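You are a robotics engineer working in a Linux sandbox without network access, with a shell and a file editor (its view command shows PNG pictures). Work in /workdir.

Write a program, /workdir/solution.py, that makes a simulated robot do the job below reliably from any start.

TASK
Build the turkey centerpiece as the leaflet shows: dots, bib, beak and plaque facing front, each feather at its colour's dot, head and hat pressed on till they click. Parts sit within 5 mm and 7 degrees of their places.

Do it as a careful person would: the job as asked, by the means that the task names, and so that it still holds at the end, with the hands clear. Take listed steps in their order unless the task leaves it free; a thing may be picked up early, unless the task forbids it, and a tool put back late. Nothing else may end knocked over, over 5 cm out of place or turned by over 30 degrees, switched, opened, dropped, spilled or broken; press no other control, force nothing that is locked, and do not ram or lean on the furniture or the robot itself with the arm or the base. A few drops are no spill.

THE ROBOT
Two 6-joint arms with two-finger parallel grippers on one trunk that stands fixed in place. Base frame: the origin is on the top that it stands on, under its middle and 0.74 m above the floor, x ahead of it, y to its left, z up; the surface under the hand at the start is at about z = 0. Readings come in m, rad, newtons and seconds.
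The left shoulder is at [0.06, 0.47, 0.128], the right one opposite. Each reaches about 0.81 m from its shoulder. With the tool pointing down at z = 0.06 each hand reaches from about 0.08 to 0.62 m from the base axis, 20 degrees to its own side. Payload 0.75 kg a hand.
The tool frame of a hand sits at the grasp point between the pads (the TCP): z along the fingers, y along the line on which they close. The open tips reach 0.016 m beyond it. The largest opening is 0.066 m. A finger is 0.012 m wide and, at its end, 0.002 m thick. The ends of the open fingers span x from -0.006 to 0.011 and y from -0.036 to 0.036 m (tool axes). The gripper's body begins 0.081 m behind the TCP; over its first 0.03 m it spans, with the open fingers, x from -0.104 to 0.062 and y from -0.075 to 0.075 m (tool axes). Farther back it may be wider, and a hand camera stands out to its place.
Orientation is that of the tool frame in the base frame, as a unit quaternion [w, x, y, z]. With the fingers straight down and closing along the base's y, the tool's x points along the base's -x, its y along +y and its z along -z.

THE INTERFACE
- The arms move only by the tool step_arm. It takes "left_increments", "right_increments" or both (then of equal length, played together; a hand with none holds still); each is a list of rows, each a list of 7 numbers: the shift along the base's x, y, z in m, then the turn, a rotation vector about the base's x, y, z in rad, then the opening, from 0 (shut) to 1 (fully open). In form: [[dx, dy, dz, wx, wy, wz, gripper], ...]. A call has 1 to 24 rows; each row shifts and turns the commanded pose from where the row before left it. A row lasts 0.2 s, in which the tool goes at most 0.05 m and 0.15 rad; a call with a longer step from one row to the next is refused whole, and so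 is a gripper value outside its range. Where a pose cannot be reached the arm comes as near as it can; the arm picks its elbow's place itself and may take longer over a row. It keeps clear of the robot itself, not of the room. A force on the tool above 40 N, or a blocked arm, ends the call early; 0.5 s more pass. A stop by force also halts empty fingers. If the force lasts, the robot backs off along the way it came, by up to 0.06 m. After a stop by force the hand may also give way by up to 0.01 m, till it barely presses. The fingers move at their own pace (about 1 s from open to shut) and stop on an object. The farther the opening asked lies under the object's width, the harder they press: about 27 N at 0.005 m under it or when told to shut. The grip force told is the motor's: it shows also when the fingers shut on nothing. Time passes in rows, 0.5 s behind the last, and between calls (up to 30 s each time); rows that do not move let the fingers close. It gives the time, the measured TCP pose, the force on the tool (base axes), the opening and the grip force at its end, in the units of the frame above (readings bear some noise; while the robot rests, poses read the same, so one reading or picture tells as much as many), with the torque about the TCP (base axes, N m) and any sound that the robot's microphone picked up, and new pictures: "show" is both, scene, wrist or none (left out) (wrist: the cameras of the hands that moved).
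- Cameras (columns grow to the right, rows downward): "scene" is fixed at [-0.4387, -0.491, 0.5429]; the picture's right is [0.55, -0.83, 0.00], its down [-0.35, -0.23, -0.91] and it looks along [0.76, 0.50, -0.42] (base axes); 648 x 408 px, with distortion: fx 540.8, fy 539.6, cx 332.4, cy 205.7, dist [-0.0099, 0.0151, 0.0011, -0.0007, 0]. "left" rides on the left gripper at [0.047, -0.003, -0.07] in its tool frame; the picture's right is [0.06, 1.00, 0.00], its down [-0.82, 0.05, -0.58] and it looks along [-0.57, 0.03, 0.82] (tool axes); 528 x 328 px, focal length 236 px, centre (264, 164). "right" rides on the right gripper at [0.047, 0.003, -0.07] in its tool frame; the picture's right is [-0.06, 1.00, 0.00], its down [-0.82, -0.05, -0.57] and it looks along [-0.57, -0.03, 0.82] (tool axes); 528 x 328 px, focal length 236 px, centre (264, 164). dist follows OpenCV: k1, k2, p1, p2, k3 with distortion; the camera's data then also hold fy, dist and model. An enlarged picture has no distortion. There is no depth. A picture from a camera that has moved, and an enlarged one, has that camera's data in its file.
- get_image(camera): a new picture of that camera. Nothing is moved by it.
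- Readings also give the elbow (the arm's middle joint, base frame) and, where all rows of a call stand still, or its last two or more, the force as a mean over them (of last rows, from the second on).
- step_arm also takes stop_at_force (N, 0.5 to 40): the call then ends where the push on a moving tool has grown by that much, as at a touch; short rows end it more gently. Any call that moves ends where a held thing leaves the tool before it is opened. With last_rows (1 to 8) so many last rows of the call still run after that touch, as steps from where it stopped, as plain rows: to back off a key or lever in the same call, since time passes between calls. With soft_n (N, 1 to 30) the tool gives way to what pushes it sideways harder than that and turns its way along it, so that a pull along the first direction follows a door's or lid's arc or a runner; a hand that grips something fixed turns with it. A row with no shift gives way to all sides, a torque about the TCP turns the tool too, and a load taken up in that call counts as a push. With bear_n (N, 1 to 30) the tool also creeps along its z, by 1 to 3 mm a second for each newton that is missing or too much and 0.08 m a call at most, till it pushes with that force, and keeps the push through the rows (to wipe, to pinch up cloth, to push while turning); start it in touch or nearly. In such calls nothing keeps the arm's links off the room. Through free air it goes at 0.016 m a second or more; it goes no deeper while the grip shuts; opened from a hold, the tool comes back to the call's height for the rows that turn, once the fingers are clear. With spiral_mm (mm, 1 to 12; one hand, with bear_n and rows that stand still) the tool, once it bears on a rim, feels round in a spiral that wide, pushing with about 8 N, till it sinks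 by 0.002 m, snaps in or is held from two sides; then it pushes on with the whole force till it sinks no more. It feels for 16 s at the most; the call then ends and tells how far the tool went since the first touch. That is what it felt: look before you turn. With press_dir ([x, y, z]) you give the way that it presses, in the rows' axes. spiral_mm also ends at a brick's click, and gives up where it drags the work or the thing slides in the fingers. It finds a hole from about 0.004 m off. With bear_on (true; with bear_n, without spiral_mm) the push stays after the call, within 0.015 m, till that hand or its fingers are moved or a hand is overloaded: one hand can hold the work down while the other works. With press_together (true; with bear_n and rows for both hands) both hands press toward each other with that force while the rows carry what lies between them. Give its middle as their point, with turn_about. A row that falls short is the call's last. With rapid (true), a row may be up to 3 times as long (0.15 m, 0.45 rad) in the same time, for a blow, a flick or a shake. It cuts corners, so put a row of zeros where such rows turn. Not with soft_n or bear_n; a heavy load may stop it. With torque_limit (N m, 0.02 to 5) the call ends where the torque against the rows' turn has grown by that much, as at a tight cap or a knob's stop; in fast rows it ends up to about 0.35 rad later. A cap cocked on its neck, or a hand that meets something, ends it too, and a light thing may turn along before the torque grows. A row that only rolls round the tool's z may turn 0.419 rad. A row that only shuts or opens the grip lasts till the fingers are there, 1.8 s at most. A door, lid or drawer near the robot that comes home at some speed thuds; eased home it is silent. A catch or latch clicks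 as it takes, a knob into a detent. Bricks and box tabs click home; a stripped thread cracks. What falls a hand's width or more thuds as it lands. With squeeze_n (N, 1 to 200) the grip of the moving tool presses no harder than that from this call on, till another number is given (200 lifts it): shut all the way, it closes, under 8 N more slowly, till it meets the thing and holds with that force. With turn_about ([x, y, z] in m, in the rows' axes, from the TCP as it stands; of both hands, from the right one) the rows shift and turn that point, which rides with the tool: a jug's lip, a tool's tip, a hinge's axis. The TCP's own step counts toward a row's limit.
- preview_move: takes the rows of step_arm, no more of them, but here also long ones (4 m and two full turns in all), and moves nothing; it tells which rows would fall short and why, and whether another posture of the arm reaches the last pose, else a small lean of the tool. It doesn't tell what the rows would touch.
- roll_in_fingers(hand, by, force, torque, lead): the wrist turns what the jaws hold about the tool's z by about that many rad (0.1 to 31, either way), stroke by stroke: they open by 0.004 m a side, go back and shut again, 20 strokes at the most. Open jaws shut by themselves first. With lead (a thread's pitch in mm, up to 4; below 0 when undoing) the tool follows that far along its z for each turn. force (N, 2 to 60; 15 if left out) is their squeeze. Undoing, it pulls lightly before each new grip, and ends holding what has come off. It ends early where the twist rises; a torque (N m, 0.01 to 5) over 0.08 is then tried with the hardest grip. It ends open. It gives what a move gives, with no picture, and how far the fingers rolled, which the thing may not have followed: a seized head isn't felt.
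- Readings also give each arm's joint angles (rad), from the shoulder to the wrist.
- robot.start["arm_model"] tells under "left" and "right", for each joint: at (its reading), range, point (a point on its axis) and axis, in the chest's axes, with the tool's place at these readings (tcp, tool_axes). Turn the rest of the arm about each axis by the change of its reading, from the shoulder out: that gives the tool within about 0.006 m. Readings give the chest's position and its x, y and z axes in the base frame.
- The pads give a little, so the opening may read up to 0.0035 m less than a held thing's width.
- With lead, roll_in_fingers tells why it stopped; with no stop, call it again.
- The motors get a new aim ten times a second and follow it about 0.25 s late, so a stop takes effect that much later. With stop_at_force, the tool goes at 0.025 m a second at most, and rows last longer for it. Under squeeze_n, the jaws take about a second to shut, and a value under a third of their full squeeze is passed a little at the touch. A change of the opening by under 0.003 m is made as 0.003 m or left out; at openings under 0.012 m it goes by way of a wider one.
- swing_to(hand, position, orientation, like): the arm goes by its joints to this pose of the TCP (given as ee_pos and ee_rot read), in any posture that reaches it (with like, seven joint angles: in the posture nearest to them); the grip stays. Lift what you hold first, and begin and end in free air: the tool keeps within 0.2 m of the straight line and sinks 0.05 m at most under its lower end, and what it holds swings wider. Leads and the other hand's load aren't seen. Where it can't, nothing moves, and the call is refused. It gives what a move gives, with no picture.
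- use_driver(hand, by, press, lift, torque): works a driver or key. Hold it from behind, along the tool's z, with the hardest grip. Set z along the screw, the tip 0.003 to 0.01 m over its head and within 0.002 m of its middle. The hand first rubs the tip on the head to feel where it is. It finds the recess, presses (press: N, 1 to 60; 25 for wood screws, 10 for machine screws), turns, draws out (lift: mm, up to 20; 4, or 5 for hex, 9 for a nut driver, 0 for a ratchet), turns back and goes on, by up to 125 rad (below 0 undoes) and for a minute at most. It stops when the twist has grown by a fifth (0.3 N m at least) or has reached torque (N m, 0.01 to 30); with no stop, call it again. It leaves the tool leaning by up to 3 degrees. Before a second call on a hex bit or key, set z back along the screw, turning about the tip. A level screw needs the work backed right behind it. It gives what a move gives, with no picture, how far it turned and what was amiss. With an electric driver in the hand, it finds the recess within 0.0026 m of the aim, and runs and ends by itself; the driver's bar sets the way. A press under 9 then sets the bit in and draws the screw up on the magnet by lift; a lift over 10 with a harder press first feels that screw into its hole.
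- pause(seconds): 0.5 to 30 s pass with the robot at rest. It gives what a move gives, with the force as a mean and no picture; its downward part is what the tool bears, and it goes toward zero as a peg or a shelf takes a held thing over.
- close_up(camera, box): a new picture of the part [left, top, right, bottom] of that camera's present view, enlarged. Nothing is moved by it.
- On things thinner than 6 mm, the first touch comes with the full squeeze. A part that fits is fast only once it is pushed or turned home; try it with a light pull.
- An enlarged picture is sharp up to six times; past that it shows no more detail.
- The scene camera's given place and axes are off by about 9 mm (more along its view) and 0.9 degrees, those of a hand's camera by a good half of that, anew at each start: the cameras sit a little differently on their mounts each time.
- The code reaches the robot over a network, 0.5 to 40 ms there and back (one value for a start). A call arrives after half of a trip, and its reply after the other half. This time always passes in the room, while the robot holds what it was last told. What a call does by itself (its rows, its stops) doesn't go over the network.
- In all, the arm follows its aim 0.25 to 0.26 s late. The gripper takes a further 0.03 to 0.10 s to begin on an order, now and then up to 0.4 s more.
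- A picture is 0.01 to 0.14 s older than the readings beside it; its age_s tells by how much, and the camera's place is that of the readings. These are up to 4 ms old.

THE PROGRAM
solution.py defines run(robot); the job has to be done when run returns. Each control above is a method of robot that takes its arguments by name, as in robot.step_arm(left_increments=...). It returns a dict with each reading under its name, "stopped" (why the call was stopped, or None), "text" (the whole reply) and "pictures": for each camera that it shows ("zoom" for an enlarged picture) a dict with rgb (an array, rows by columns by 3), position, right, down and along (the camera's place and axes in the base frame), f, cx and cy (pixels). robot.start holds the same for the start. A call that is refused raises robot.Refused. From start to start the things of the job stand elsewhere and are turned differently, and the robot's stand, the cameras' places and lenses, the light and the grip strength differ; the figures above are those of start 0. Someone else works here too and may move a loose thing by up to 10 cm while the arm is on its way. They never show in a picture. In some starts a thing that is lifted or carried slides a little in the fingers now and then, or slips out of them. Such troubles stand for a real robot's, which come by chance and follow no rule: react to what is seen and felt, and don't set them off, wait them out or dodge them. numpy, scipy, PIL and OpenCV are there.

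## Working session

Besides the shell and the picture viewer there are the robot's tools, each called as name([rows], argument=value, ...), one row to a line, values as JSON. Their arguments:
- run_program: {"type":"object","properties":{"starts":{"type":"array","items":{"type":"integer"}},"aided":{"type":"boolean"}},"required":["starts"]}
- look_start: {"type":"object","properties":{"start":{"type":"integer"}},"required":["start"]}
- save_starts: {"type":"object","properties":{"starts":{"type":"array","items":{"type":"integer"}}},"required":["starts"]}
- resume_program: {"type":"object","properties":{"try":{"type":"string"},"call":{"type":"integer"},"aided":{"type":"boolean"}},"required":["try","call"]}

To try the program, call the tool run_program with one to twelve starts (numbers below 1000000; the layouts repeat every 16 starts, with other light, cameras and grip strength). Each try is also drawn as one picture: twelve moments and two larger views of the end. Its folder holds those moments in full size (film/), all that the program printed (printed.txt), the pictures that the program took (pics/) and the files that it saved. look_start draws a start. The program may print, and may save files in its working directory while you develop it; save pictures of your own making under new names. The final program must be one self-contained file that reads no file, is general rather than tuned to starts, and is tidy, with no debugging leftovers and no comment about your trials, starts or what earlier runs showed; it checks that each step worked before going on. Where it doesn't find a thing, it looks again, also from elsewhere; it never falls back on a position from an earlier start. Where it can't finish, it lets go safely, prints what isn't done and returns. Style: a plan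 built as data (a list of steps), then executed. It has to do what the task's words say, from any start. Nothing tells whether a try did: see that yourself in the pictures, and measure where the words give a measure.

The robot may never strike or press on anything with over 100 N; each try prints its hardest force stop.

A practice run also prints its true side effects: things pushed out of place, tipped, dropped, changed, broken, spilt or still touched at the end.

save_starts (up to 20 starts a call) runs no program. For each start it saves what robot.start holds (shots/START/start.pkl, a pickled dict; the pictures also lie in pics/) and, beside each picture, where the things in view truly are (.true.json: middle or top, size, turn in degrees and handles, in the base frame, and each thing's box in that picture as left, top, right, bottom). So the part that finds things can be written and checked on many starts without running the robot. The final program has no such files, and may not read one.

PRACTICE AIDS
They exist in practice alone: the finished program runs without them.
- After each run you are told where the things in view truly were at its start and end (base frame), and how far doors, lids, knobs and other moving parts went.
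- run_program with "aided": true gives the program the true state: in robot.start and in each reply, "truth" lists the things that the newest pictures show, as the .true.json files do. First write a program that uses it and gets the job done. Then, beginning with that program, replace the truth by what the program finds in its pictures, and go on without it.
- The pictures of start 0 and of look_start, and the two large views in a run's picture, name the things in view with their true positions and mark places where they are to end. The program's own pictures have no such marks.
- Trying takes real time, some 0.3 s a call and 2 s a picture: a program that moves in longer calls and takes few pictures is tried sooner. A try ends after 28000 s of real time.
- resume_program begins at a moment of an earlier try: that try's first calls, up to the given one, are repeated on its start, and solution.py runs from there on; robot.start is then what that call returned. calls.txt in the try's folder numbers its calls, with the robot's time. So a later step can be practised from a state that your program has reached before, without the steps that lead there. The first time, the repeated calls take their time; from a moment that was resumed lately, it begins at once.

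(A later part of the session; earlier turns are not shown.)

```bash
cd /workdir; cat src/60_room.py src/64_search.py
```

```text
# ---------------------------------------------------------------- what is where, and how to get there

TALLEST_THING, TALLEST_TURKEY, TALLEST_PART = 0.27, 0.21, 0.135
TABLE_COLOUR = np.array([0.47, 0.53, 0.57])


class Thing:
    """Something on the table. It may ride on a base: another thing, or the arm that holds it."""

    def __init__(self, name, shape):
        self.name, self.kind, self.shape = name, name.split()[-1], shape
        self.base = self.local = self.last_seen = self.home = None
        self.clicked = False

    @property
    def known(self):
        return self.local is not None and (not isinstance(self.base, Thing) or self.base.known)

    @property
    def pose(self):
        return self.local if self.base is None else self.base.pose @ self.local

    @property
    def middle(self):
        return carry(self.pose, self.shape.centre)

    def put(self, pose, base=None):
        self.base, self.local = base, pose if base is None else inverse(base.pose) @ pose

    def forget(self):
        self.last_seen = self.pose if self.known else self.last_seen
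        self.base, self.local, self.clicked = None, None, False

    def rides_on(self, other):
        return self is other or isinstance(self.base, Thing) and self.base.rides_on(other)


class Room:
    def __init__(self, robot):
        self.line = Line(robot)
        self.arms = [Arm(self.line, "left"), Arm(self.line, "right")]
        self.arms[0].partner, self.arms[1].partner = self.arms[::-1]
        shapes = {"plinth": plinth_shape(), "leaflet": leaflet_shape(), "holder": holder_shape(),
                  "fan": fan_shape(), "body": body_shape(), "plaque": plaque_shape(), "head": head_shape(),
                  "hat": hat_shape(), **{f"{colour} feather": feather_shape(colour) for colour in COLOURS}}
        self.things = {name: Thing(name, shape) for name, shape in shapes.items()}
        self.random = np.random.default_rng(0)
        self.calibrated, self.work_place, self.setbacks = False, None, 0

    @property
    def floor(self):
        """The height above which nothing unknown can stand."""
        if not (self.things["plinth"].known and self.things["leaflet"].known):
            return TALLEST_THING
        lost = [thing.last_seen for thing in self.things.values() if not thing.known and thing.last_seen is not None]
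        return TALLEST_TURKEY if any(pose[2, 3] > 15 * MM for pose in lost) else TALLEST_PART

    @property
    def free_arms(self):
        return [arm for arm in self.arms if not arm.held]

    def whim(self):
        """A random term for a merit, so that other choices are made once a step has failed."""
        return 0.15 * min(self.setbacks, 2) * self.random.normal()

    def load_of(self, thing):
        """The thing and all that rides on it."""
        return [other for other in self.things.values() if other.rides_on(thing)]

    def standing(self, without=()):
        """The robot's fixed parts and the known things, as (shape, pose)."""
        fixed = [(POLE, np.eye(4))] + [(ARM_BASE, shift(*arm.shoulder[:2, 3])) for arm in self.arms]
        return fixed + [(thing.shape, thing.pose) for thing in self.things.values()
                        if thing.known and thing not in without]

    def scenery(self, without=()):
        return self.standing(without) + self.arms[0].parts() + self.arms[1].parts()

    def obstacles(self, arm, without=()):
        return Obstacles(self.standing([arm.held, *without]) + arm.partner.parts())

    def posture_test(self, arm, goal, floor, roomy=ROOMY):
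        """A test for postures on the arm's way to the goal: whether they leave room, and keep above the floor.
        Near both ends it asks for less."""
        obstacles, ends = self.obstacles(arm), np.array([arm.joints, goal])
        end_margins = np.array([arm.margins(joints, obstacles, arm.opening) for joints in ends])
        least_leeway = min(0.02, *map(leeway, ends)) - 0.02

        def clear(joints):
            wanted = (end_margins + np.outer(travel(ends, joints), [0.15, 0.3])).min(0)
            wanted = np.minimum(wanted, [roomy, floor]) - [1.5 * MM, 10 * MM]
            return leeway(joints) > least_leeway and np.all(arm.margins(joints, obstacles, arm.opening) > wanted)

        return clear

    def route(self, arm, goal):
        """Postures to pass through on a clear way to the goal, or None. It keeps high where it can."""
        if arm.margins(goal, self.obstacles(arm), arm.opening)[0] <= 0:
            return None
        clear = self.posture_test(arm, goal, self.floor)

        def free(joints, other):
            return all(map(clear, self.random.permutation(sweep(joints, other, 10 * MM))))

        trees, stop = ([[arm.joints]], [[goal]]), arm.joints
        for count in range(3000):
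            mine, theirs = trees[count % 2], trees[1 - count % 2]
            way = mine[int(len(mine) * self.random.random() ** 0.5)]
            if count:
                stride = self.random.normal(size=6) * [0.4, 0.4, 0.5, 0.4, 0.5, 0.3] - [0, 0.5, 0, 0, 0, 0]
                stop = way[-1] + stride * self.random.uniform(0.2, 1) ** 2
                if leeway(stop) < 0.02 or not free(way[-1], stop):
                    continue
                mine.append(way + [stop])
            nearest = min(theirs, key=lambda other: travel(other[-1], stop))
            if free(stop, nearest[-1]):
                return shortened((mine[-1] + nearest[::-1])[::-1 if count % 2 else 1], free)
        return None

    def go(self, arm, goal):
        """Takes the arm to a posture through free air; the other arm makes way if it has to."""
        stops = self.route(arm, goal)
        if stops is None:
            self.drive(arm.partner, self.route(arm.partner, arm.partner.rest) or [arm.partner.joints])
            stops = self.route(arm, goal)
        if stops is None:
            raise Setback(f"there is no clear way for the {arm.side} arm")
        self.drive(arm, stops)

    def drive(self, arm, stops):
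        legs = [[*sweep(a, b, 28 * MM), b] for a, b in zip(stops, stops[1:])]
        if travel(stops[0], stops[-1]) > 3 * MM:
            arm.follow(np.vstack(legs)[:-1])

    def peer(self, arm, goal):
        """Takes an empty hand to a posture to look from, and spreads its fingers out of the view."""
        self.go(arm, goal)
        arm.open_to(WIDE_OPEN)

    def rise(self, arm):
        """Lifts the hand above everything on the table by the shoulder alone."""
        joints = arm.joints
        while arm.tool_at(joints)[2, 3] < TALLEST_THING + 0.05 and joints[1] > JOINT_LIMITS[0, 1]:
            joints = joints - [0, 0.02, 0, 0, 0, 0]
        with suppress(Setback):
            self.drive(arm, [arm.joints, joints])
        arm.take_command()

    def park(self, arm):
        if travel(arm.joints, arm.rest) > 15 * MM:
            self.go(arm, arm.rest)

    def viewpoints(self, arm, target, distances, elevations):
        """Postures in which the arm's camera looks at the target from these distances and elevations."""
        found, to_tool = [], inverse(arm.mount)
        for distance, elevation, azimuth in itertools.product(distances, elevations, range(0, 360, 20)):
            away = bearing(azimuth * DEG, elevation * DEG)
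            camera = pointing(-away, EZ, target + distance * away)
            found += [arm.joints_for(camera @ turn(EZ, roll * DEG) @ to_tool, 0.08) for roll in range(0, 360, 45)]
        return [joints for joints in found if joints is not None]

    def clear_postures(self, arm, postures, also=(), floor=None):
        """Those of the postures that leave room to all that stands, one by one."""
        obstacles = Obstacles(self.standing() + list(also))
        return (joints for joints in postures if arm.is_clear(joints, obstacles, floor or self.floor))

    def bare_view(self, arm, joints=None):
        """The arm's whole view with no picture in it, for working out what it would show."""
        parts = arm.parts() if joints is None else arm.parts(joints, WIDE_OPEN)
        return View(self.line.start["pictures"][arm.side], parts[0][1] @ arm.mount, arms=parts + arm.partner.parts())

    def look(self, arm, points=None, margin=8):
        """A new picture from the arm's camera, enlarged about the points if they are given."""
        whole = self.bare_view(arm)
        if points is None:
            picture = self.line.call("get_image", camera=arm.side)["pictures"][arm.side]
        else:
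            pixels = np.clip(whole.project(points)[0], 0, whole.size)
            size = np.clip((np.ptp(pixels, axis=0) + 2 * margin) / whole.size, 1 / 5, 1).max() * whole.size
            corner = np.clip((pixels.max(0) + pixels.min(0) - size) / 2, 0, whole.size - size)
            region = [int(edge) for edge in (*corner, *(corner + size))]
            picture = self.line.call("close_up", camera=arm.side, box=region)["pictures"]["zoom"]
        if arm.gains is None:
            arm.gains = self.white_balance(View(picture, whole.camera))
        return View(picture, whole.camera, arm.gains, whole.arms)

    def white_balance(self, view):
        """The gains that give the table top, the bluest thing below the camera, its own colour."""
        pixels = pixel_grid(view, 4).reshape(-1, 2)
        bare = np.isinf(trace(view, pixels, self.scenery())[0]) & on_table(view.table_points(pixels, 0))
        colours = view.colours(pixels[bare][None], 1.5)[0]
        blueness = colours[:, 2] / (colours[:, 0] + 0.05)
        low, high = np.percentile(blueness, [60, 90])
        return TABLE_COLOUR / np.median(colours[(blueness >= low) & (blueness <= high)], axis=0)

    def sight(self, view, thing, cov, pose=None):
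        """Fits a thing to a view. The head's outline doesn't show how it is turned, so its beak is sought first."""
        pose, others = thing.pose if pose is None else pose, self.scenery([thing])
        found = fit(view, thing.shape, pose, cov, others)
        if thing.kind != "head":
            return found
        turned, sure = face_front(view, thing.shape, found.pose, others, 90)
        if sure:
            faced = fit(view, thing.shape, pose @ inverse(found.pose) @ turned,
                        cov + spread(0, [0, 0, 4 * DEG], pose[:3, :3]), others)
            if faced.support > found.support + (0.04 if apart(turned, found.pose)[1] > 35 * DEG else -0.04):
                return faced
        return replace(found, noise=found.noise + spread(0, [0, 0, 30 * DEG], pose[:3, :3]))


def shortened(stops, free):
    """The way without those stops that can be passed by."""
    kept, at = [stops[0]], 0
    while at < len(stops) - 1:
        at = next((far for far in range(len(stops) - 1, at + 1, -1) if free(stops[at], stops[far])), at + 1)
        kept.append(stops[at])
    return kept


def on_table(points):
    """Whether points lie over the part of the table that the arms work on."""
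    return (points[..., 0] > -0.02) & (points[..., 0] < 0.73) & (abs(points[..., 1]) < 0.58)


# ---------------------------------------------------------------- finding things

TURNS_TO_TRY = {"plinth": 2, "fan": 2, "plaque": 2, "body": 72, "head": 72}


def upright(place, angle, height=1 * MM):
    """Covariance of the pose of a thing that stands on the table."""
    return spread([place, place, height], [0.4 * DEG, 0.4 * DEG, angle])


def leaning(feather, place):
    """Covariance of the pose of a feather that stands in a slot."""
    to_foot = lever(-SLOT_MIDDLE * feather.pose[:3, 2])
    return to_foot @ spread(place, np.array([4, 4, 1]) * DEG, feather.pose[:3, :3]) @ to_foot.T


def refit(room, view, thing, cov):
    """Corrects a known thing's pose by a view; tells whether it was seen."""
    found = room.sight(view, thing, cov)
    if found.support > 0.55:
        thing.put(found.pose, thing.base)
    return found.support > 0.55


def paint_map(room, view, thing):
    """For every other pixel: 1 where it looks like the thing, -1 where not, 0 where something known is in the way."""
    tones, coarse = tone(view.colours(pixel_grid(view, 2), 0.8)), pixel_grid(view, 6)
    like = np.max([likeness(tones, solid.paint) for solid in thing.shape.solids if solid.paint != "any"], axis=0)
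    like = like / (like + likeness(tones, "table") + 0.2)
    gaps = np.ones((2 * int(30 * thing.shape.radius) + 1,) * 2, np.uint8)
    like = cv2.morphologyEx(like, cv2.MORPH_CLOSE, gaps)
    if thing.kind == "leaflet":
        printed = cv2.morphologyEx(tones[..., 0], cv2.MORPH_BLACKHAT, np.ones((7, 7), np.uint8)) / 0.15
        like *= cv2.morphologyEx(np.clip(printed - 0.5, 0, 1), cv2.MORPH_CLOSE, gaps)
    depth = trace(view, coarse.reshape(-1, 2), room.standing([thing]) + view.arms)[0].reshape(coarse.shape[:2])
    hidden = cv2.dilate(cv2.resize(np.isfinite(depth).astype(np.uint8), like.shape[::-1]), np.ones((5, 5), np.uint8))
    return np.where(hidden, 0, 2.5 * like - 1)


def covered(view, chart, points):
    """The paint map's values at each row of points, weighted by the area of the picture that each stands for."""
    pixels, depth = view.project(points)
    x, y = np.moveaxis(pixels - pixels.mean(1, keepdims=True), -1, 0)
    area = np.sqrt(np.maximum(x.var(1) * y.var(1) - (x * y).mean(1) ** 2, 0))
    share = np.maximum(depth, 0.1) ** -3
    share *= np.minimum(area, 8000)[:, None] / 100 / share.mean(1, keepdims=True)
    return share * cv2.remap(chart, (pixels / 2 - 0.5).astype(np.float32), None, cv2.INTER_LINEAR)


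def spot(room, views, thing, allowed):
    """The pose on the table at which the thing covers most of its own colours in the views, or None.
    allowed tells which of an array of places come into question. A leaflet is taken to face the robot."""
    shape, maps = thing.shape, [paint_map(room, view, thing) for view in views]

    def scores(trials):
        places = (trials[:, :1] + 1j * trials[:, 1:2]) + np.exp(1j * trials[:, 2:]) * (shape.probes[:, :2] @ [1, 1j])
        points = np.stack(np.broadcast_arrays(places.real, places.imag, shape.probes[:, 2]), -1)
        values = np.hstack([covered(view, chart, points) for view, chart in zip(views, maps)])
        readable = (thing.kind != "leaflet") | (np.sin(trials[:, 2] - np.arctan2(trials[:, 1], trials[:, 0])) < -0.3)
        return np.where(allowed(trials[:, :2]) & readable, values.sum(1) / (abs(values).sum(1) + 10) ** 0.3, -1)

    seeds = np.vstack([view.table_points(pixel_grid(view, 2)[chart > 0.2], shape.centre[2])
                       for view, chart in zip(views, maps)])
    seeds = seeds[allowed(seeds[:, :2])]
    if len(seeds) < 10:
        return None
    for width, count in ((1, 4000), (0.6, 2000), (0.3, 1000), (0.12, 700), (0.05, 500)):
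        scatter = np.array([shape.radius / 3, shape.radius / 3, 3 * width]) * width
        trials = seeds[room.random.integers(len(seeds), size=count)] + room.random.normal(size=(count, 3)) * scatter
        merits = scores(trials)
        seeds = trials[np.argsort(-merits)[:count // 40]]
    return shift(*seeds[0, :2]) @ turn(EZ, seeds[0, 2]) if merits.max() > 2 else None


def survey(room):
    """Whole pictures from above that between them show all of the table; other ones at each call."""
    places = box(range(40, 700, 40), range(-560, 580, 40), (20,))
    wanted, views = np.ones(len(places)), []
    for arm in room.free_arms:
        room.park(arm.partner)
        side = np.sign(arm.shoulder[1, 3])
        postures = [joints for target in box((200, 450), (100 * side, 420 * side), (0,))
                    for joints in room.viewpoints(arm, target, (0.43,), (65, 80))]
        postures = room.clear_postures(arm, room.random.permutation(postures), arm.partner.parts())
        postures = list(itertools.islice(postures, 80))
        shown = np.array([in_sight(view, places, view.arms) / (1 + (cdist(places, [view.camera[:3, 3]])[:, 0] / 0.55) ** 6)
                          for view in (room.bare_view(arm, joints) for joints in postures)])
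        for _ in range(4):
            best = (shown @ wanted / (1 + 0.3 * travel(arm.joints, postures))).argmax()
            room.peer(arm, postures[best])
            views.append(room.look(arm))
            wanted *= 1 - 0.7 * shown[best]
    return views


def go_and_see(room, thing, pose, tried, elevations=(45, 58, 72), frontal=False):
    """Takes a free hand to where its camera shows a thing at this pose well, and returns that arm.
    It shuns the directions in tried, and adds the new one."""
    middle, marks, reach = carry(pose, thing.shape.centre), carry(pose, thing.shape.probes), 0.2 + thing.shape.radius
    flat = thing.kind in ("fan", "plaque", "holder", "feather")
    others, ranked, best = room.standing(room.load_of(thing)), [], (-np.inf,)
    for arm in room.free_arms:
        for joints in room.viewpoints(arm, middle, (reach, reach + 0.06, reach + 0.12), elevations):
            away = (arm.tool_at(joints) @ arm.mount)[:3, 3] - middle
            facing = -unit(away) @ pose[:3, 1]
            merit = (2 * facing if frontal else flat * abs(facing)) - 2 * np.linalg.norm(away) + room.whim()
            merit -= 0.3 * travel(arm.joints, joints) + sum(np.exp(4 * (unit(away) @ way - 1)) for way in tried)
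            ranked.append((merit, arm, joints, unit(away)))
    obstacles = {arm: Obstacles(others + [(thing.shape, pose)] + arm.partner.parts(arm.partner.rest)) for arm in room.arms}
    for merit, arm, joints, way in sorted(ranked, key=lambda entry: -entry[0]):
        if merit > best[0] and arm.is_clear(joints, obstacles[arm], room.floor):
            view = room.bare_view(arm, joints)
            merit -= 2 * np.mean(~in_sight(view, marks, others + view.arms[:3]))
            best = max(best, (merit, arm, joints, way), key=lambda entry: entry[0])
    if len(best) == 1:
        raise Setback(f"no hand can get a view of the {thing.name}")
    _, arm, joints, way = best
    tried.append(way)
    room.park(arm.partner)
    room.peer(arm, joints)
    return arm


def recognise(room, view, thing, guess):
    """The best fit of a standing thing to a whole view, anywhere near the guess; None if nothing there is like it."""
    rough = spot(room, [view], thing, lambda places: cdist(places, [guess[:2, 3]])[:, 0] < 0.13)
    if rough is None:
        return None
    doubt = upright(2 * MM + thing.shape.radius / 12, 8 * DEG)
    doubt += shaky(view, rough, 1 * MM, (0.4 if room.calibrated else 3) * DEG)
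    fits = [fit(view, thing.shape, rough @ turn(EZ, angle * DEG), doubt, room.scenery([thing]))
            for angle in ((0, -15, 15, 90) if thing.kind in ("plinth", "holder", "leaflet") else (0,))]
    return max(fits, key=lambda found: found.support)


def identify(room, thing, guess):
    """Has a close look at where a thing seems to be. Tells whether it is there, and if so puts it down as known."""
    turns, readable = TURNS_TO_TRY.get(thing.kind, 1), thing.kind == "leaflet"
    tried, unsure = [], 0
    while len(tried) < 2 + min(unsure, 3):
        arm = go_and_see(room, thing, guess, tried, frontal=readable)
        found = recognise(room, room.look(arm), thing, guess)
        if found is None:
            return False
        view = room.look(arm, carry(found.pose, thing.shape.points), 20)
        found, sure = room.sight(view, thing, upright(2 * MM, 2 * DEG) + shaky(view, guess, 0, 0.3 * DEG), found.pose), True
        if len(room.load_of(thing)) > 1:
            found.pose = min(found.pose, found.pose @ turn(EZ, np.pi), key=lambda pose: apart(pose, thing.last_seen)[1])
        elif turns > 1:
            pose, sure = face_front(view, thing.shape, found.pose, room.scenery([thing]), turns)
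            found = room.sight(view, thing, upright(2 * MM, (10 if turns > 2 else 2) * DEG), pose)
        if sure and found.support > (0.85 if readable else 0.6):
            thing.put(level(found.pose))
            return True
        if found.support > 0.45:
            guess, unsure = level(found.pose), unsure + 1
    return False


def find(room, thing, views):
    """Finds a thing near where it last was, or else in the views of the whole table, which it renews if need be."""
    if thing.last_seen is not None and identify(room, thing, level(thing.last_seen)):
        return
    refuted = [(9, 9)]
    for _ in range(2):
        views[:] = views or survey(room)
        for _ in range(4):
            guess = spot(room, views, thing, lambda places: on_table(places) & (cdist(places, refuted).min(1) > 0.08))
            if guess is None:
                break
            if identify(room, thing, guess):
                return
            refuted.append(guess[:2, 3])
        views.clear()
    raise Setback(f"the {thing.name} is nowhere to be seen")


def find_feathers(room, feathers):
    """Finds which slot of the holder each of the feathers stands in, and how it leans."""
    holder, tried = room.things["holder"], []
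    blade = box((-7, 0, 7), (0,), range(50, 105, 9))
    while feathers:
        if len(tried) == 4:
            holder.forget()
            raise Setback(f"the {feathers[0].name} is not in the holder")
        arm = go_and_see(room, holder, holder.pose, tried, (50, 60))
        view = room.look(arm, carry(holder.pose, box((-120, 120), (-65, 65), (0, 125))))
        doubt = (1.5 if refit(room, view, holder, upright(3 * MM, 1 * DEG, 2 * MM)) else 3) * MM
        options = []
        for pose in (holder.pose, holder.pose @ turn(EZ, np.pi)):
            slots = [pose @ shift(x, y, 6 * MM) for x, y in HOLDER_SLOTS]
            tones = tone(view.colours(view.project(np.array([carry(slot, blade) for slot in slots]))[0]))
            match = np.array([likeness(tones, feather.shape.solids[0].paint).mean(1) for feather in feathers])
            places = linear_sum_assignment(-match)[1]
            options.append((match[range(len(feathers)), places].sum(), [slots[place] for place in places]))
        for feather, slot in zip(feathers, max(options, key=lambda option: option[0])[1]):
            feather.put(slot, holder)
        for feather in feathers:
            if not refit(room, view, feather, leaning(feather, doubt)):
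                feather.forget()
        feathers = [feather for feather in feathers if not feather.known]


def find_missing(room):
    """Finds all that isn't known, the big things first."""
    views = []
    for thing in room.things.values():
        if thing.local is None and thing.kind != "feather":
            find(room, thing, views)
        if thing.kind == "holder":
            feathers = [room.things[f"{colour} feather"] for colour in COLOURS]
            find_feathers(room, [feather for feather in feathers if feather.local is None])


def calibrate(room):
    """Learns how each arm's readings err, from looks at its own fingers and at the plinth."""
    plinth, sightings = room.things["plinth"], []
    for arm in room.arms:
        room.rise(arm)
    for arm in room.arms:
        room.park(arm.partner)
        postures = room.viewpoints(arm, np.array([0.3, 0.15 * np.sign(arm.shoulder[1, 3]), 0]), (0.42,), (75,))
        room.go(arm, min(room.clear_postures(arm, postures, arm.partner.parts()), key=lambda q: travel(q, arm.joints)))
        room.look(arm)
        sightings += sight_fingers(room, arm)
    adjust(room, sightings)
    find(room, plinth, [])
    for arm in sorted(room.arms, key=lambda arm: -travel(arm.joints, arm.rest)):
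        room.park(arm.partner)
        sight_plinth(room, arm, sightings)
    if np.percentile(abs(adjust(room, sightings)), 90) > 3:
        plinth.forget()
        raise Setback("the looks at the plinth do not agree")
    room.calibrated = True
```

```bash
cd /workdir; cat src/76_seating.py src/77_pressing.py src/80_plan.py
```

```text
# ---------------------------------------------------------------- putting a held part into its seat

@dataclass
class Seat:
    """A part's pose on its base, how deep it goes in, and in how many turns it looks the same.
    foot gives the half sizes of a sharp-edged foot; a part without one has a lead-in of its own."""
    part: str
    base: str
    pose: np.ndarray
    depth: float
    turns: int = 1
    foot: tuple = ()
    clicks: bool = False

    def goals(self, room):
        return [room.things[self.base].pose @ self.pose @ turn(EZ, 2 * np.pi * k / self.turns) for k in range(self.turns)]

    def nearest_goal(self, room):
        return min(self.goals(room), key=lambda goal: apart(goal, room.things[self.part].pose)[1])

    def miss(self, room):
        """The step from the seat to the part, in the seat's axes."""
        return offset(np.eye(4), inverse(self.nearest_goal(room)) @ room.things[self.part].pose)

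    def holds(self, room):
        """Whether the part is all the way in the seat, and straight."""
        miss = self.miss(room)
        angles = miss[3:5] if self.turns > 2 else miss[3:]
        return np.linalg.norm(miss[:2]) < 4.5 * MM and miss[2] < 3.5 * MM and np.linalg.norm(angles) < 6.5 * DEG

    def is_entered(self, room):
        """Whether the part is at least part of the way in."""
        miss = self.miss(room)
        return (room.things[self.part].base is room.things[self.base] and np.linalg.norm(miss[:2]) < 4.5 * MM
                and miss[2] < self.depth + 2 * MM and np.linalg.norm(miss[3:5]) < 15 * DEG)

    def bears(self, room):
        """Whether the part is in the seat, or, if it has yet to click, rests on its peg."""
        return self.is_entered(room) and (self.clicks or self.holds(room))


FAN = Seat("fan", "plinth", shift(0, 56 * MM, 21 * MM), 11 * MM, foot=(66, 9.3))
FEATHERS = [Seat(f"{colour} feather", "fan", fan_spoke(colour) @ shift(z=43 * MM), 23 * MM, turns=2)
            for colour in ("yellow", "green", "orange", "red", "purple", "teal", "pink")]
BODY = Seat("body", "plinth", shift(0, -2 * MM, 21 * MM), 11 * MM, foot=(20, 14))
HEAD = Seat("head", "body", shift(z=84 * MM), 7 * MM, clicks=True)
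HAT = Seat("hat", "head", shift(z=35.7 * MM), 7 * MM, turns=24, clicks=True)
PLAQUE = Seat("plaque", "plinth", shift(0, -60 * MM, 21 * MM), 11 * MM, foot=(60, 6))
SEATS = [FAN, *FEATHERS, BODY, HEAD, HAT, PLAQUE]


def entry(seat, signs):
    """A part's poses, seen from its seat: those that lead up to the rim, and those within it.
    A sharp foot dips one corner in, slantwise, finds the two walls there, and then comes upright."""
    if not seat.foot:
        inside = seat.depth - (3 if seat.clicks else 7) * MM
        return [shift(z=seat.depth + height * MM) for height in (12, 8, 4)], [shift(z=inside)]
    foot = np.array(seat.foot) * MM
    lean, press = np.minimum(np.arcsin(2 * MM / foot + 0.028), 15 * DEG), 1.2 * MM + foot / 60
    tilted = turn(EY, signs[0] * lean[0]) @ turn(EX, -signs[1] * lean[1]) @ shift(*(-foot * signs))
    poses = [shift(*(signs * (foot + np.minimum(-foot * np.sin(lean) - height, press))), seat.depth + height) @ tilted
             for height in np.array([11, 7, 3, -5.5]) * MM]
    return poses[:3], [poses[3], shift(*(signs * press), seat.depth - 5.5 * MM), shift(*(signs * press), 1 * MM)]


def track_plinth(room, arm, doubt=4 * MM):
    """Follows the plinth, which slides a little when a part is pushed into it. Tells whether it was seen."""
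    plinth = room.things["plinth"]
    view = room.look(arm, carry(plinth.pose, plinth.shape.points), 15 + doubt / MM)
    cov = shaky(view, plinth.pose, 1 * MM, 0.3 * DEG) + spread([doubt, doubt, 0], [0, 0, doubt / 0.11])
    found = room.sight(view, plinth, cov)
    if found.support > 0.45:
        plinth.put(level(nudge(plinth.pose, cov @ np.linalg.solve(cov + found.noise, offset(plinth.pose, found.pose)))))
    return found.support > 0.45


def confirm_plinth(room, arm):
    """Follows the plinth over a longer way, and gives it up for lost if it isn't seen."""
    if not track_plinth(room, arm, 10 * MM):
        room.things["plinth"].forget()
        raise Setback("the plinth is not where it was")


class Seating:
    """One arm fits the part that it holds into a slot while the other watches."""

    def __init__(self, room, arm, seat, goal):
        self.room, self.arm, self.watcher, self.seat = room, arm, arm.partner, seat
        self.part, self.base = room.things[seat.part], room.things[seat.base]
        self.local = inverse(self.base.pose) @ goal
        self.hover = self.above = self.within = self.posts = None

    @property
    def goal(self):
        return self.base.pose @ self.local

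    @property
    def miss(self):
        """Where the part is, seen from its seat."""
        return (inverse(self.goal) @ self.part.pose)[:3, 3]

    def tool_for(self, pose):
        return self.goal @ pose @ inverse(self.part.local)

    def draw_near(self):
        """Chooses the way into the seat and the places to watch from, and brings the part over the seat."""
        room, arm, seat = self.room, self.arm, self.seat
        corners = itertools.product((-1, 1), repeat=2) if seat.foot else [(1, 1)]
        ways = [entry(seat, np.array(signs)) for signs in corners]
        options = [(arm, arm.hold, [self.tool_for(pose) for pose in above + within], above, within)
                   for above, within in ways]
        easiest = max(options, key=lambda option: min(map(arm.ease, option[2])))
        tools, self.above, self.within = (best_of(room, self.part, options) or easiest)[2:]
        self.hover = self.above.pop(0)
        self.posts = watch_posts(room, arm, self.base, self.goal @ self.hover,
                                 [tools[0], tools[3], *way_in(self.tool_for(np.eye(4)))])
        bring(room, arm, self.tool_for(shift(z=8 * MM) @ self.hover))
        arm.glide(self.tool_for(self.hover))

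    def line_up(self, slide, twist, pivot):
        """Measures the part against its base from two sides and from the hand that holds it, given how far
        it may have slid, twisted and pivoted between the pads. Tells whether it was seen well enough."""
        to_part = lever(self.part.pose[:3, 3] - self.arm.pose[:3, 3])
        cov = spread(slide, twist) + to_part @ spread(0, [0, pivot, 0], self.arm.pose[:3, :3]) @ to_part.T
        gauge = Gauge(self.room, self.part, self.base, cov)
        for post in sorted(self.posts, key=lambda joints: travel(joints, self.watcher.joints)):
            self.room.peer(self.watcher, post)
            gauge.look(self.watcher)
        gauge.look(self.arm)
        return gauge.doubt < 1.5 * MM

    def insert(self):
        """Leads the part past the rim and pushes it down; tells whether it got there."""
        for pose in self.above:
            self.arm.glide(self.tool_for(pose))
        for pose in self.within:
            self.arm.glide(self.tool_for(pose), 2.5 * MM, touching=True)
        if self.miss[2] < self.seat.depth - 3 * MM:
            self.push_home()
        return self.miss[2] < self.seat.depth / 2 and np.linalg.norm(self.miss[:2]) < 10 * MM

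    def push_home(self):
        """Pushes the part down its slot, and rocks it all round if it sticks."""
        for beyond in (2, 5, 8):
            aside, height = np.clip(self.miss[:2], -2 * MM, 2 * MM), self.miss[2]
            self.arm.glide(self.tool_for(shift(*aside, -beyond * MM)), 2.5 * MM, touching=True)
            if self.miss[2] < 1.5 * MM or height - 0.7 * MM < self.miss[2] < 3 * MM:
                return
        if self.miss[2] > 3 * MM:
            rock(self.arm, self.goal @ shift(z=-5 * MM), 3 * DEG)
            self.arm.glide(self.tool_for(shift(z=-2 * MM)), 2.5 * MM, touching=True)

    def back_off(self):
        way_out = self.goal[:3, 2] * (self.hover[2, 3] - self.miss[2])
        self.arm.glide(shift(*way_out) @ self.arm.pose, 4 * MM, touching=True)
        self.arm.glide(self.tool_for(self.hover))
        track_plinth(self.room, self.watcher)

    def fit_part(self):
        self.draw_near()
        for failures in range(3):
            if not self.arm.grips:
                raise Setback(f"the {self.part.name} has slipped out of the fingers")
            if self.line_up(3 * MM, (5 if self.seat.clicks else 2) * DEG, (4 if failures else 2) * DEG):
                if self.insert():
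                    return
                self.back_off()
            else:
                confirm_plinth(self.room, self.watcher)
        for seat in SEATS:
            if seat.part == self.base.name:
                examine(self.room, seat, self.watcher)
        raise Setback(f"the {self.part.name} does not go into its place")


def bear_down(room, arm, tool):
    """Pushes down at a tool pose, ever harder, till something clicks or gives way; tells whether it clicked."""
    clicks = room.line.clicks
    for push in range(4, 37, 4):
        arm.follow([arm.reach(tool)], touching=True, push=push)
        miss = offset(tool, arm.pose)
        if room.line.clicks > clicks or np.linalg.norm(miss[:2]) > 6 * MM or miss[2] < -5 * MM:
            break
    arm.follow([arm.joints], touching=True)
    return room.line.clicks > clicks


class PegSeating(Seating):
    """The same for a part that goes on a peg."""

    def sight_base(self, pose):
        view = self.room.look(self.watcher, carry(pose, self.base.shape.points), 20)
        cov = shaky(view, pose, 0.5 * MM, 0.2 * DEG) + spread([1 * MM, 1 * MM, 4 * MM], 1 * DEG)
        return self.room.sight(view, self.base, cov, pose)

    def base_follows(self):
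        """Gives the part a tug too short to pull its base out of the plinth, and tells whether that rises too."""
        self.room.peer(self.watcher, self.posts[-1])
        before = self.sight_base(self.base.pose)
        self.arm.glide(shift(z=6 * MM) @ self.arm.pose, 2.5 * MM, touching=True)
        after = self.sight_base(before.pose)
        sight_line = unit(self.base.middle - (self.watcher.pose @ self.watcher.mount)[:3, 3])
        upward = EZ - sight_line[2] * sight_line
        rise = (carry(after.pose, self.base.shape.centre) - carry(before.pose, self.base.shape.centre)) @ upward
        return rise / upward[2] > 1.5 * MM and after.support > max(0.5, before.support - 0.1)

    def engage(self):
        """Sets the part on with a light push; tells whether the peg has entered its hole."""
        arm, depth, clicks = self.arm, self.seat.depth, self.room.line.clicks
        arm.glide(self.tool_for(shift(z=depth + 6 * MM)))
        arm.settle(self.tool_for(shift(z=depth + 2.5 * MM)), tries=6)
        inside = self.tool_for(self.within[0])
        for push in (1, 3, 6):
            arm.glide(inside, 2.5 * MM, touching=True, push=push)
        arm.follow([arm.joints], touching=True, push=1)
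        if self.room.line.clicks > clicks or self.miss[2] < depth - 3.5 * MM:
            return True
        self.line_up(1.5 * MM, 2 * DEG, 2 * DEG)
        if self.miss[2] + 0.4 * np.linalg.norm(self.miss[:2]) < depth + 0.3 * MM:
            return True
        return self.base_follows()

    def insert(self):
        clicks = self.room.line.clicks
        engaged = self.engage()
        if engaged and self.room.line.clicks == clicks:
            self.arm.glide(self.tool_for(self.within[0]), 2.5 * MM, touching=True, push=2)
            bear_down(self.room, self.arm, self.tool_for(np.eye(4)))
        self.part.clicked = self.room.line.clicks > clicks
        return engaged


def examine(room, seat, arm=None, enough=None):
    """Measures a part that stands free against its base, from ever new sides, till it is seen to be right.
    The first look is from where the given arm is."""
    part, base = room.things[seat.part], room.things[seat.base]
    gauge, tried = Gauge(room, part, base, spread(2.5 * MM, np.array([3, 3, 10 if seat.clicks else 3]) * DEG)), []
    for _ in range(5):
        gauge.look(arm or go_and_see(room, part, part.pose, tried, (30, 42, 55), bool(part.shape.tells)))
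        arm, sure = None, gauge.seen and (seat.turns > 2 or gauge.cov[5, 5] < (2.5 * DEG) ** 2)
        if gauge.looks > 2 or sure and (enough or seat.holds)(room):
            break
    if not gauge.seen:
        part.forget()
        raise Setback(f"the {part.name} is gone from its place")


def mount(room, seat):
    """Carries a part to its seat, fits it, lets go, and makes sure that it sits there."""
    part, base = room.things[seat.part], room.things[seat.base]
    place_plinth(room)
    if part.clicked or seat.bears(room):
        return
    if seat.is_entered(room) and room.setbacks % 2:
        arm, grip = hold_in_place(room, part, GRIPS[part.kind])
        take(room, arm, part, grip)
        seating = Seating(room, arm, seat, seat.nearest_goal(room))
        seating.push_home()
    else:
        arm, goal = pick_up(room, part, seat.goals(room), seat.depth)
        seating = (PegSeating if seat.clicks else Seating)(room, arm, seat, goal)
        seating.fit_part()
    height = np.clip(seating.miss[2], 0, 6 * MM) if seat.clicks and not part.clicked else 0
    let_go(arm, base)
    part.put(seating.goal @ shift(z=height), base)
    track_plinth(room, arm.partner)
    examine(room, seat, arm.partner, seat.bears)
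    if not seat.bears(room):
        raise Setback(f"the {part.name} does not sit right")
    if not seat.clicks:
        part.put(seat.nearest_goal(room), base)


# ---------------------------------------------------------------- pressing a part on till it clicks

def upright_grips(height, width, overlap):
    """Holds on a part's axis with which to press from straight above."""
    return [replace(grip, fault=30 * grip.fault) for grip in pinches((0, 0, height), width, ALL_ROUND, 10, overlap)]


def turn_straight(room, seat, arm, grip, press):
    """Takes hold of a part that is on its peg, sets it straight, and if need be presses it home."""
    part, height = room.things[seat.part], seat.miss(room)[2]
    take(room, arm, part, grip)
    try:
        miss = seat.miss(room)
        arm.glide(part.pose @ nudge(np.eye(4), np.r_[0, 0, 0, -miss[3:]]) @ grip.pose, touching=True)
        part.clicked = part.clicked or press and bear_down(room, arm, shift(z=-height) @ arm.pose)
    finally:
        let_go(arm, room.things[seat.base])
    part.put(seat.nearest_goal(room) @ shift(z=0 if part.clicked else height), part.base)


def press_head(room, seat):
    """Turns the head by its cheeks till the beak is to the front, and presses it home by its peg."""
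    head = room.things[seat.part]

    def straight(_):
        return np.linalg.norm(seat.miss(room)[3:]) < 4 * DEG

    mount(room, seat)
    for rounds in range(5):
        if head.clicked and seat.holds(room) and (straight(room) or rounds > 2):
            return
        twist = abs(seat.miss(room)[5]) > 3 * DEG and (head.clicked or rounds < 2)
        arm, grip = hold_in_place(room, head, GRIPS["head"] if twist else upright_grips(39, 5, 2.3))
        turn_straight(room, seat, arm, grip, press=not twist)
        examine(room, seat, enough=straight)
        head.clicked = head.clicked or not twist and seat.miss(room)[2] < 1.5 * MM
    raise Setback("the head does not click home with its beak to the front")


def press_hat(room, seat):
    """Presses on the hat's crown with shut fingers."""
    hat, crown = room.things[seat.part], room.things[seat.part].shape.points[:, 2].max()
    mount(room, seat)
    if not (hat.clicked and seat.holds(room)):
        arm, grip = hold_in_place(room, hat, upright_grips(crown / MM, -16, -1))
        approach(room, arm, hat, grip.pose, 0)
        arm.settle(shift(z=3 * MM) @ hat.pose @ grip.pose)
        hat.clicked = bear_down(room, arm, shift(z=-2 * MM) @ hat.pose @ grip.pose) or hat.clicked
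        draw_back(arm)
        examine(room, seat)
        hat.clicked = hat.clicked or room.setbacks > 0 and seat.miss(room)[2] < 0.7 * MM
    if not (hat.clicked and seat.holds(room)):
        raise Setback("the hat does not click home")


# ---------------------------------------------------------------- the plan, and carrying it out

TRIES_PER_STEP = 6


@dataclass
class Step:
    job: str
    action: object
    seat: Seat = None

    def do(self, room):
        self.action(room, self.seat) if self.seat else self.action(room)


def mend(room, steps):
    """Finds what has been lost, and does afresh those of the steps whose part is no longer in its place."""
    for step in steps:
        if step.seat:
            find_missing(room)
        if step.seat and not step.seat.holds(room):
            empty_hands(room)
            step.do(room)


def inspect(room):
    """Looks the turkey over, part by part."""
    plinth = room.things["plinth"]
    arm = go_and_see(room, plinth, plinth.pose, [], (35, 45), frontal=True)
    confirm_plinth(room, arm)
    for seat in SEATS:
        examine(room, seat, arm)
    amiss = [seat.part for seat in SEATS if not seat.holds(room)]
    if amiss:
        raise Setback("out of place: " + ", ".join(amiss))


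def clear_hands(room):
    """Puts down whatever is still held, and takes the hands away from the work."""
    empty_hands(room)
    for arm in room.arms:
        room.park(arm)


PLAN = [
    Step("learn how the arms and cameras err", calibrate),
    Step("find the kit", find_missing),
    Step("turn the plinth to where both hands reach it", place_plinth),
    Step("stand the fan in the plinth", mount, FAN),
    *[Step(f"put the {seat.part} in at its dot", mount, seat) for seat in FEATHERS],
    Step("stand the body in the plinth", mount, BODY),
    Step("set the head on", mount, HEAD),
    Step("press the head home", press_head, HEAD),
    Step("set the hat on", mount, HAT),
    Step("press the hat home", press_hat, HAT),
    Step("stand the plaque in the plinth", mount, PLAQUE),
    Step("look the turkey over", inspect),
    Step("take the hands away", clear_hands),
]


def free_hands(room):
    """After a setback: notes what has slipped away, and gets the hands out of the work, the empty ones first."""
    for arm in sorted(room.arms, key=lambda arm: arm.held is not None):
        if arm.held and not arm.grips:
            arm.held.forget()
            arm.held = None
        with suppress(Setback):
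            if arm.margins(arm.joints, room.obstacles(arm), arm.opening)[0] < 8 * MM:
                lift(arm) if arm.held else draw_back(arm)
        with suppress(Setback):
            arm.take_command()
            if not arm.held and room.calibrated:
                room.park(arm)


def carry_out(room, step, done=()):
    """Does one step, afresh after each setback, once all that was done before holds; tells whether it got done."""
    for room.setbacks in range(TRIES_PER_STEP):
        try:
            mend(room, done)
            step.do(room)
            return True
        except Setback as setback:
            print(f"Setback at '{step.job}': {setback}.")
            free_hands(room)
    return False


def run(robot):
    room = Room(robot)
    undone = list(itertools.dropwhile(lambda step: carry_out(room, step, PLAN[:PLAN.index(step)]), PLAN[:-1]))
    if not carry_out(room, PLAN[-1]):
        undone.append(PLAN[-1])
    print("Not done: " + "; ".join(step.job for step in undone) if undone else "The turkey is built.")
```

```bash
cd /workdir; cat src/40_vision.py src/42_paints.py
```

```text
# ---------------------------------------------------------------- fitting shapes to pictures

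class View:
    """One picture, with its camera's pose, the gains that make its colours neutral, and the arms as they stood."""

    def __init__(self, picture, camera, gains=1.0, arms=()):
        self.picture, self.camera, self.gains, self.arms = picture, camera, gains, list(arms)
        self.focal = picture["f"]
        self.centre = np.array([picture["cx"], picture["cy"]]) - 0.5
        self.size = np.array(picture["rgb"].shape[1::-1])
        self.blurred = {}

    @cached_property
    def rgb(self):
        return self.picture["rgb"].astype(np.float32) * np.float32(self.gains) / 255

    def project(self, points):
        local = (points - self.camera[:3, 3]) @ self.camera[:3, :3]
        depth = np.maximum(local[..., 2:], 0.002)
        return local[..., :2] / depth * self.focal + self.centre, local[..., 2]

    def rays(self, pixels):
        local = np.c_[(pixels - self.centre) / self.focal, np.ones(len(pixels))]
        return unit(local) @ self.camera[:3, :3].T

    def table_points(self, pixels, height):
        rays = self.rays(pixels)
        return self.camera[:3, 3] + rays * (height - self.camera[2, 3]) / np.minimum(rays[:, 2:], -0.001)

    def shows(self, pixels, margin=2):
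        return np.all((pixels >= margin) & (pixels <= self.size - 1 - margin), axis=-1)

    def colours(self, pixels, blur=0.6):
        """Colours at an array of pixel places (rows x columns x 2)."""
        blur = round(blur, 1)
        if blur not in self.blurred:
            self.blurred[blur] = cv2.GaussianBlur(self.rgb, (0, 0), blur)
        return cv2.remap(self.blurred[blur], pixels.astype(np.float32), None, cv2.INTER_LINEAR,
                         borderMode=cv2.BORDER_REPLICATE)


def pixel_grid(view, step):
    return np.stack(np.meshgrid(*(np.arange(step / 2, size, step) for size in view.size)), -1)


def tone(rgb):
    """Brightness and two colour coordinates that shading leaves nearly unchanged."""
    red, green, blue = np.moveaxis(rgb, -1, 0)
    total = red + green + blue + 0.05
    return np.stack([np.log(total / 3), (red - green) / total, (green - blue) / total], -1)


def likeness(tones, paint):
    """How much each tone looks like the paint, from 0 to 1."""
    mean, weights = PAINTS[paint]
    miss = (tones - mean) @ weights
    return 1 / (1 + ((miss * miss).sum(-1) / 12) ** 2)


def trace(view, pixels, things):
    """Depth and solid that each pixel sees among things, a list of (shape, pose)."""
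    rays = view.rays(pixels)
    depth, seen = np.full(len(rays), np.inf), np.full(len(rays), None)
    for shape, pose in things:
        eye, local = carry(inverse(pose), view.camera[:3, 3]), rays @ pose[:3, :3]
        for solid in shape.solids:
            here = solid.hit(eye, local)
            nearer = here < depth
            depth[nearer], seen[nearer] = here[nearer], solid
    return depth, seen


def in_sight(view, points, things):
    """Which of the points the picture shows, with none of the things in front of them."""
    pixels, depth = view.project(points)
    distance = np.linalg.norm(points - view.camera[:3, 3], axis=1)
    return view.shows(pixels) & (depth > 0.01) & (trace(view, pixels, things)[0] > distance - 3 * MM)


def front_shown(view, shape, pose, others):
    """Above zero where the marks of the shape's front show as they should, below zero where they are missing."""
    patches, normals, paints = map(np.array, zip(*shape.tells))
    patches, middles = carry(pose, patches), carry(pose, patches.mean(1))
    facing = (unit(view.camera[:3, 3] - middles) * (normals @ pose[:3, :3].T)).sum(1) > 0.25
    shown = facing & in_sight(view, middles, [(shape, pose), *others])
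    tones = tone(view.colours(view.project(patches)[0]))
    return np.mean(shown * [likeness(patch, paint).max() - 0.4 for patch, paint in zip(tones, paints)])


def edge_segments(view, shape, pose):
    """Stretches of edge that face the camera: (end, other end, solid, inner paint, outer paint, hole).
    Walking along one in the picture, its inner side lies to the right."""
    eye = carry(inverse(pose), view.camera[:3, 3])
    found = []
    for solid in shape.solids:
        if solid.outlined:
            pixels, depth = view.project(carry(pose, solid.points))
            loop = cv2.convexHull(pixels.astype(np.float32), returnPoints=False).ravel()
            found += [(solid.points[a], solid.points[b], solid, solid.paint, None, False)
                      for a, b in zip(loop, np.roll(loop, -1)) if min(depth[a], depth[b]) > 0.01]
    for mark in shape.marks:
        if unit(eye - mark.points.mean(0)) @ mark.facing > 0.2:
            found += [(b, a, None, mark.inner, mark.outer, mark.hole)
                      for a, b in zip(mark.points, np.roll(mark.points, -1, 0))]
    for a, b, one, other, paint in shape.creases:
        towards = unit(eye - a)
        if min(towards @ one, towards @ other) > 0.15:
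            found.append((a, b, None, paint, paint, False))
    return found


@dataclass
class Edges:
    """Visible edge points of a shape, with the paints expected on both sides of each."""
    points: np.ndarray
    pixels: np.ndarray
    normals: np.ndarray
    inner: np.ndarray
    outer: np.ndarray
    hole: np.ndarray
    share: float


def visible_edges(view, shape, pose, others, count=400):
    segments = edge_segments(view, shape, pose)
    if not segments:
        return None
    start, end, solid, inner, outer, hole = (np.array(column) for column in zip(*segments))
    start, end = carry(pose, start), carry(pose, end)
    first, last = view.project(start)[0], view.project(end)[0]
    reach = np.cumsum(np.minimum(np.linalg.norm(last - first, axis=1), 1000))
    along = np.arange(0.5, reach[-1], np.clip(reach[-1] / count, 1.5, 6))
    which = np.searchsorted(reach, along)
    part = (reach[which] - along) / np.diff(reach, prepend=0)[which]
    points = end[which] + part[:, None] * (start - end)[which]
    pixels, depth = view.project(points)
    keep = view.shows(pixels) & (depth > 0.01)
    which, points, pixels = which[keep], points[keep], pixels[keep]
    normals = unit(last - first)[which] @ np.array([[0, -1], [1, 0]])
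    things = [(shape, pose), *others]
    distance = np.linalg.norm(points - view.camera[:3, 3], axis=1)
    depth_in, seen_in = trace(view, pixels - 0.7 * normals, things)
    depth_out, seen_out = trace(view, pixels + 2.0 * normals, things)
    drawn = np.equal(solid[which], None)
    slack = 2 * MM + 10 * distance / view.focal
    keep = np.where(drawn, np.minimum(depth_in, depth_out) > distance - slack,
                    (seen_in == solid[which]) & (depth_out > distance - 0.5 * MM))
    behind = np.array(["any" if seen is None else seen.paint for seen in seen_out], object)
    outer = np.where(drawn, outer[which], behind)
    if keep.sum() < 8:
        return None
    return Edges(points[keep], pixels[keep], normals[keep], inner[which][keep], outer[keep], hole[which][keep],
                 keep.sum() / len(along))


def edge_evidence(view, edges, across):
    """How much each place across each edge point (offsets in pixels) looks like that edge, 0 to 1."""
    step = across[1] - across[0]
    side = max(1, int(round(2.0 / step)))
    wide = np.r_[across[0] - step * np.arange(side, 0, -1), across, across[-1] + step * np.arange(1, side + 1)]
    places = edges.pixels[:, None] + wide[:, None] * edges.normals[:, None]
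    tangent = edges.normals[:, None, ::-1] * [1, -1]
    rgb = sum(view.colours(places + k * tangent, max(0.6, 0.5 * step)) for k in (-1.2, 0, 1.2)) / 3
    change = np.gradient(np.log(rgb + 0.08), axis=1)[:, side:-side] / min(step, 1.0)
    strength = np.linalg.norm(change, axis=2)
    tones = tone(rgb)
    before, after = tones[:, :-2 * side], tones[:, 2 * side:]
    fits = np.zeros_like(strength)
    for inner, outer in set(zip(edges.inner, edges.outer)):
        rows = (edges.inner == inner) & (edges.outer == outer)
        if outer == inner:
            beyond = 0.6 * likeness(after[rows], inner)
        elif outer == "either":
            beyond = 0.8
        elif outer == "any":
            beyond = 1 - 0.8 * likeness(after[rows], inner)
        else:
            beyond = 0.15 + 0.85 * likeness(after[rows], outer)
        fits[rows] = likeness(before[rows], inner) * beyond
    fits[edges.hole] *= np.where(change[edges.hole].sum(2) > 0, 1.4, 0.1)
    peak = cv2.dilate(strength, np.ones((1, 2 * side + 1), np.uint8))
    crest = (strength / (peak + 1e-6)) ** 4
    return fits * crest * peak ** 2 / (peak ** 2 + 0.035 ** 2) * view.shows(places[:, side:-side], 1)


def edge_motion(view, edges, pose):
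    """How far each edge point moves across its edge, in pixels, per unit of a step of the pose."""
    axes = view.camera[:3, :3]
    local = (edges.points - view.camera[:3, 3]) @ axes
    outward = np.c_[edges.normals, -(edges.normals * local[:, :2]).sum(1) / local[:, 2]]
    slide = view.focal / local[:, 2:] * outward @ axes.T
    return np.c_[slide, np.cross(edges.points - pose[:3, 3], slide)]


def best_guess(motion, evidence, across, cov, random):
    """Random search for the step that lays most edge points on evidence."""
    rows = np.arange(len(motion))[:: max(1, len(motion) // 200)]
    motion, evidence, step = motion[rows], evidence[rows].astype(np.float32), across[1] - across[0]
    root = np.linalg.cholesky(cov)
    seeds, width = np.zeros((1, 6)), 1.0
    for count, soft in ((4000, 2.0), (2000, 1.4), (1500, 1.0), (1000, 0.7)):
        trials = np.r_[seeds, seeds[random.integers(len(seeds), size=count)] + width * random.normal(size=(count, 6))]
        smooth = cv2.GaussianBlur(evidence, (0, 1), soft) * soft
        smooth[:, [0, -1]] = 0
        index = np.clip(np.rint((trials @ root.T @ motion.T - across[0]) / step), 0, len(across) - 1).astype(int)
        score = smooth[np.arange(len(rows)), index].mean(1) * (1 - 0.006 * (trials ** 2).sum(1))
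        seeds, width = trials[np.argsort(-score)[:25]], width * 0.4
    return root @ seeds[0]


@dataclass
class Fit:
    """cov takes in what was known before; noise is the covariance of what the picture alone tells.
    support is the share of the visible edge that the picture bears out."""
    pose: np.ndarray
    cov: np.ndarray
    noise: np.ndarray
    support: float = 0.0


def fit(view, shape, pose, cov, others=(), rounds=4):
    """The pose near the expected one at which the shape's edges lie on those in the picture."""
    expected, prior, reach = pose, np.linalg.inv(cov), None
    for stage in range(rounds):
        edges = visible_edges(view, shape, pose, others)
        if edges is None:
            return Fit(expected, cov, 100 * cov)
        motion = edge_motion(view, edges, pose)
        scale = view.focal / np.linalg.norm(edges.points - view.camera[:3, 3], axis=1).mean()
        noise = np.hypot(0.6, 0.15 * MM * scale)
        if reach is None:
            reach = min(3 * np.sqrt(((motion @ cov) * motion).sum(1)).mean(), 90)
        reach = max(reach, 4 * noise, 4)
        across = np.linspace(-reach, reach, 61 if reach > 15 else 41)
        evidence = edge_evidence(view, edges, across)
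        step = np.zeros(6)
        if stage == 0 and reach > 5 * noise:
            step = best_guess(motion, evidence, across, cov, np.random.default_rng(0))
        drift = offset(expected, pose)
        for width in np.maximum(np.array([0.2, 0.14, 0.1, 0.07, 0.05, 0.05]) * reach, 1.5 * noise):
            near = evidence * np.exp(-0.5 * ((across - (motion @ step)[:, None]) / width) ** 2)
            target = (near ** 2 * across).sum(1) / ((near ** 2).sum(1) + 1e-9)
            weight = near.max(1) * min(1.0, 80 / len(motion)) / max(noise, 0.5 * width) ** 2
            told = (motion.T * weight) @ motion
            step = np.linalg.solve(prior + told, (motion.T * weight) @ target - prior @ drift)
        pose, reach = nudge(pose, step), 0.35 * reach
    support = float(np.minimum(near.max(1) / 0.4, 1).mean())
    told *= min(1.0, 2 * edges.share ** 1.5 * support ** 3)
    return Fit(pose, np.linalg.inv(prior + told), np.linalg.inv(prior / 100 + told), support)


def face_front(view, shape, pose, others, count):
    """The pose in that of so many turns which the picture bears out best, and whether it leaves no doubt."""
    angles = np.arange(count) * 2 * np.pi / count
    poses = [pose @ turn(EZ, angle) for angle in angles]
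    if shape.tells:
        merits = np.array([front_shown(view, shape, turned, others) for turned in poses])
    else:
        holes = Shape(shape.solids, [mark for mark in shape.marks if mark.hole])
        merits = np.array([fit(view, holes, turned, spread(0.4 * MM, 0.2 * DEG), others).support for turned in poses])
    best = merits.argmax()
    rival = merits[np.cos(angles - angles[best]) < 0.5].max(initial=0 if count > 2 else -1)
    return poses[best], merits[best] > rival + 0.08


def paint_model(rgb):
    """A paint's usual tone, and weights for a miss from it: shade, gloss and tinted light change it most."""
    mean = tone(np.array(rgb) / 255)
    colour = mean * [0, 1, 1]
    depth = np.linalg.norm(colour)
    ways = np.array([[0.32, 0, 0], 0.17 * colour, np.array([0, 1, 1]) * (0.005 + 0.04 * depth)])
    return mean, np.linalg.cholesky(np.linalg.inv(ways.T @ ways + np.eye(3) * (0.005 + 0.04 * depth) ** 2))


PAINTS = {name: paint_model(rgb) for name, rgb in {
    "table": (108, 122, 131), "walnut": (86, 66, 51), "beech": (120, 93, 58), "pine": (129, 110, 78),
    "brown": (86, 59, 43), "face": (107, 74, 51), "wing": (53, 42, 36), "foot": (78, 53, 29),
    "peg": (114, 93, 60), "beak": (150, 121, 45), "gold": (91, 74, 35),
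    "cream": (126, 123, 109), "white": (141, 141, 138), "paper": (138, 138, 134), "black": (46, 45, 43),
    "finger": (35, 35, 34), "ink": (85, 57, 49),
    "purple": (76, 56, 88), "red": (108, 44, 37), "orange": (122, 75, 38),
    "yellow": (130, 113, 33), "green": (59, 91, 49), "teal": (45, 90, 88), "pink": (125, 83, 89)}.items()}
```

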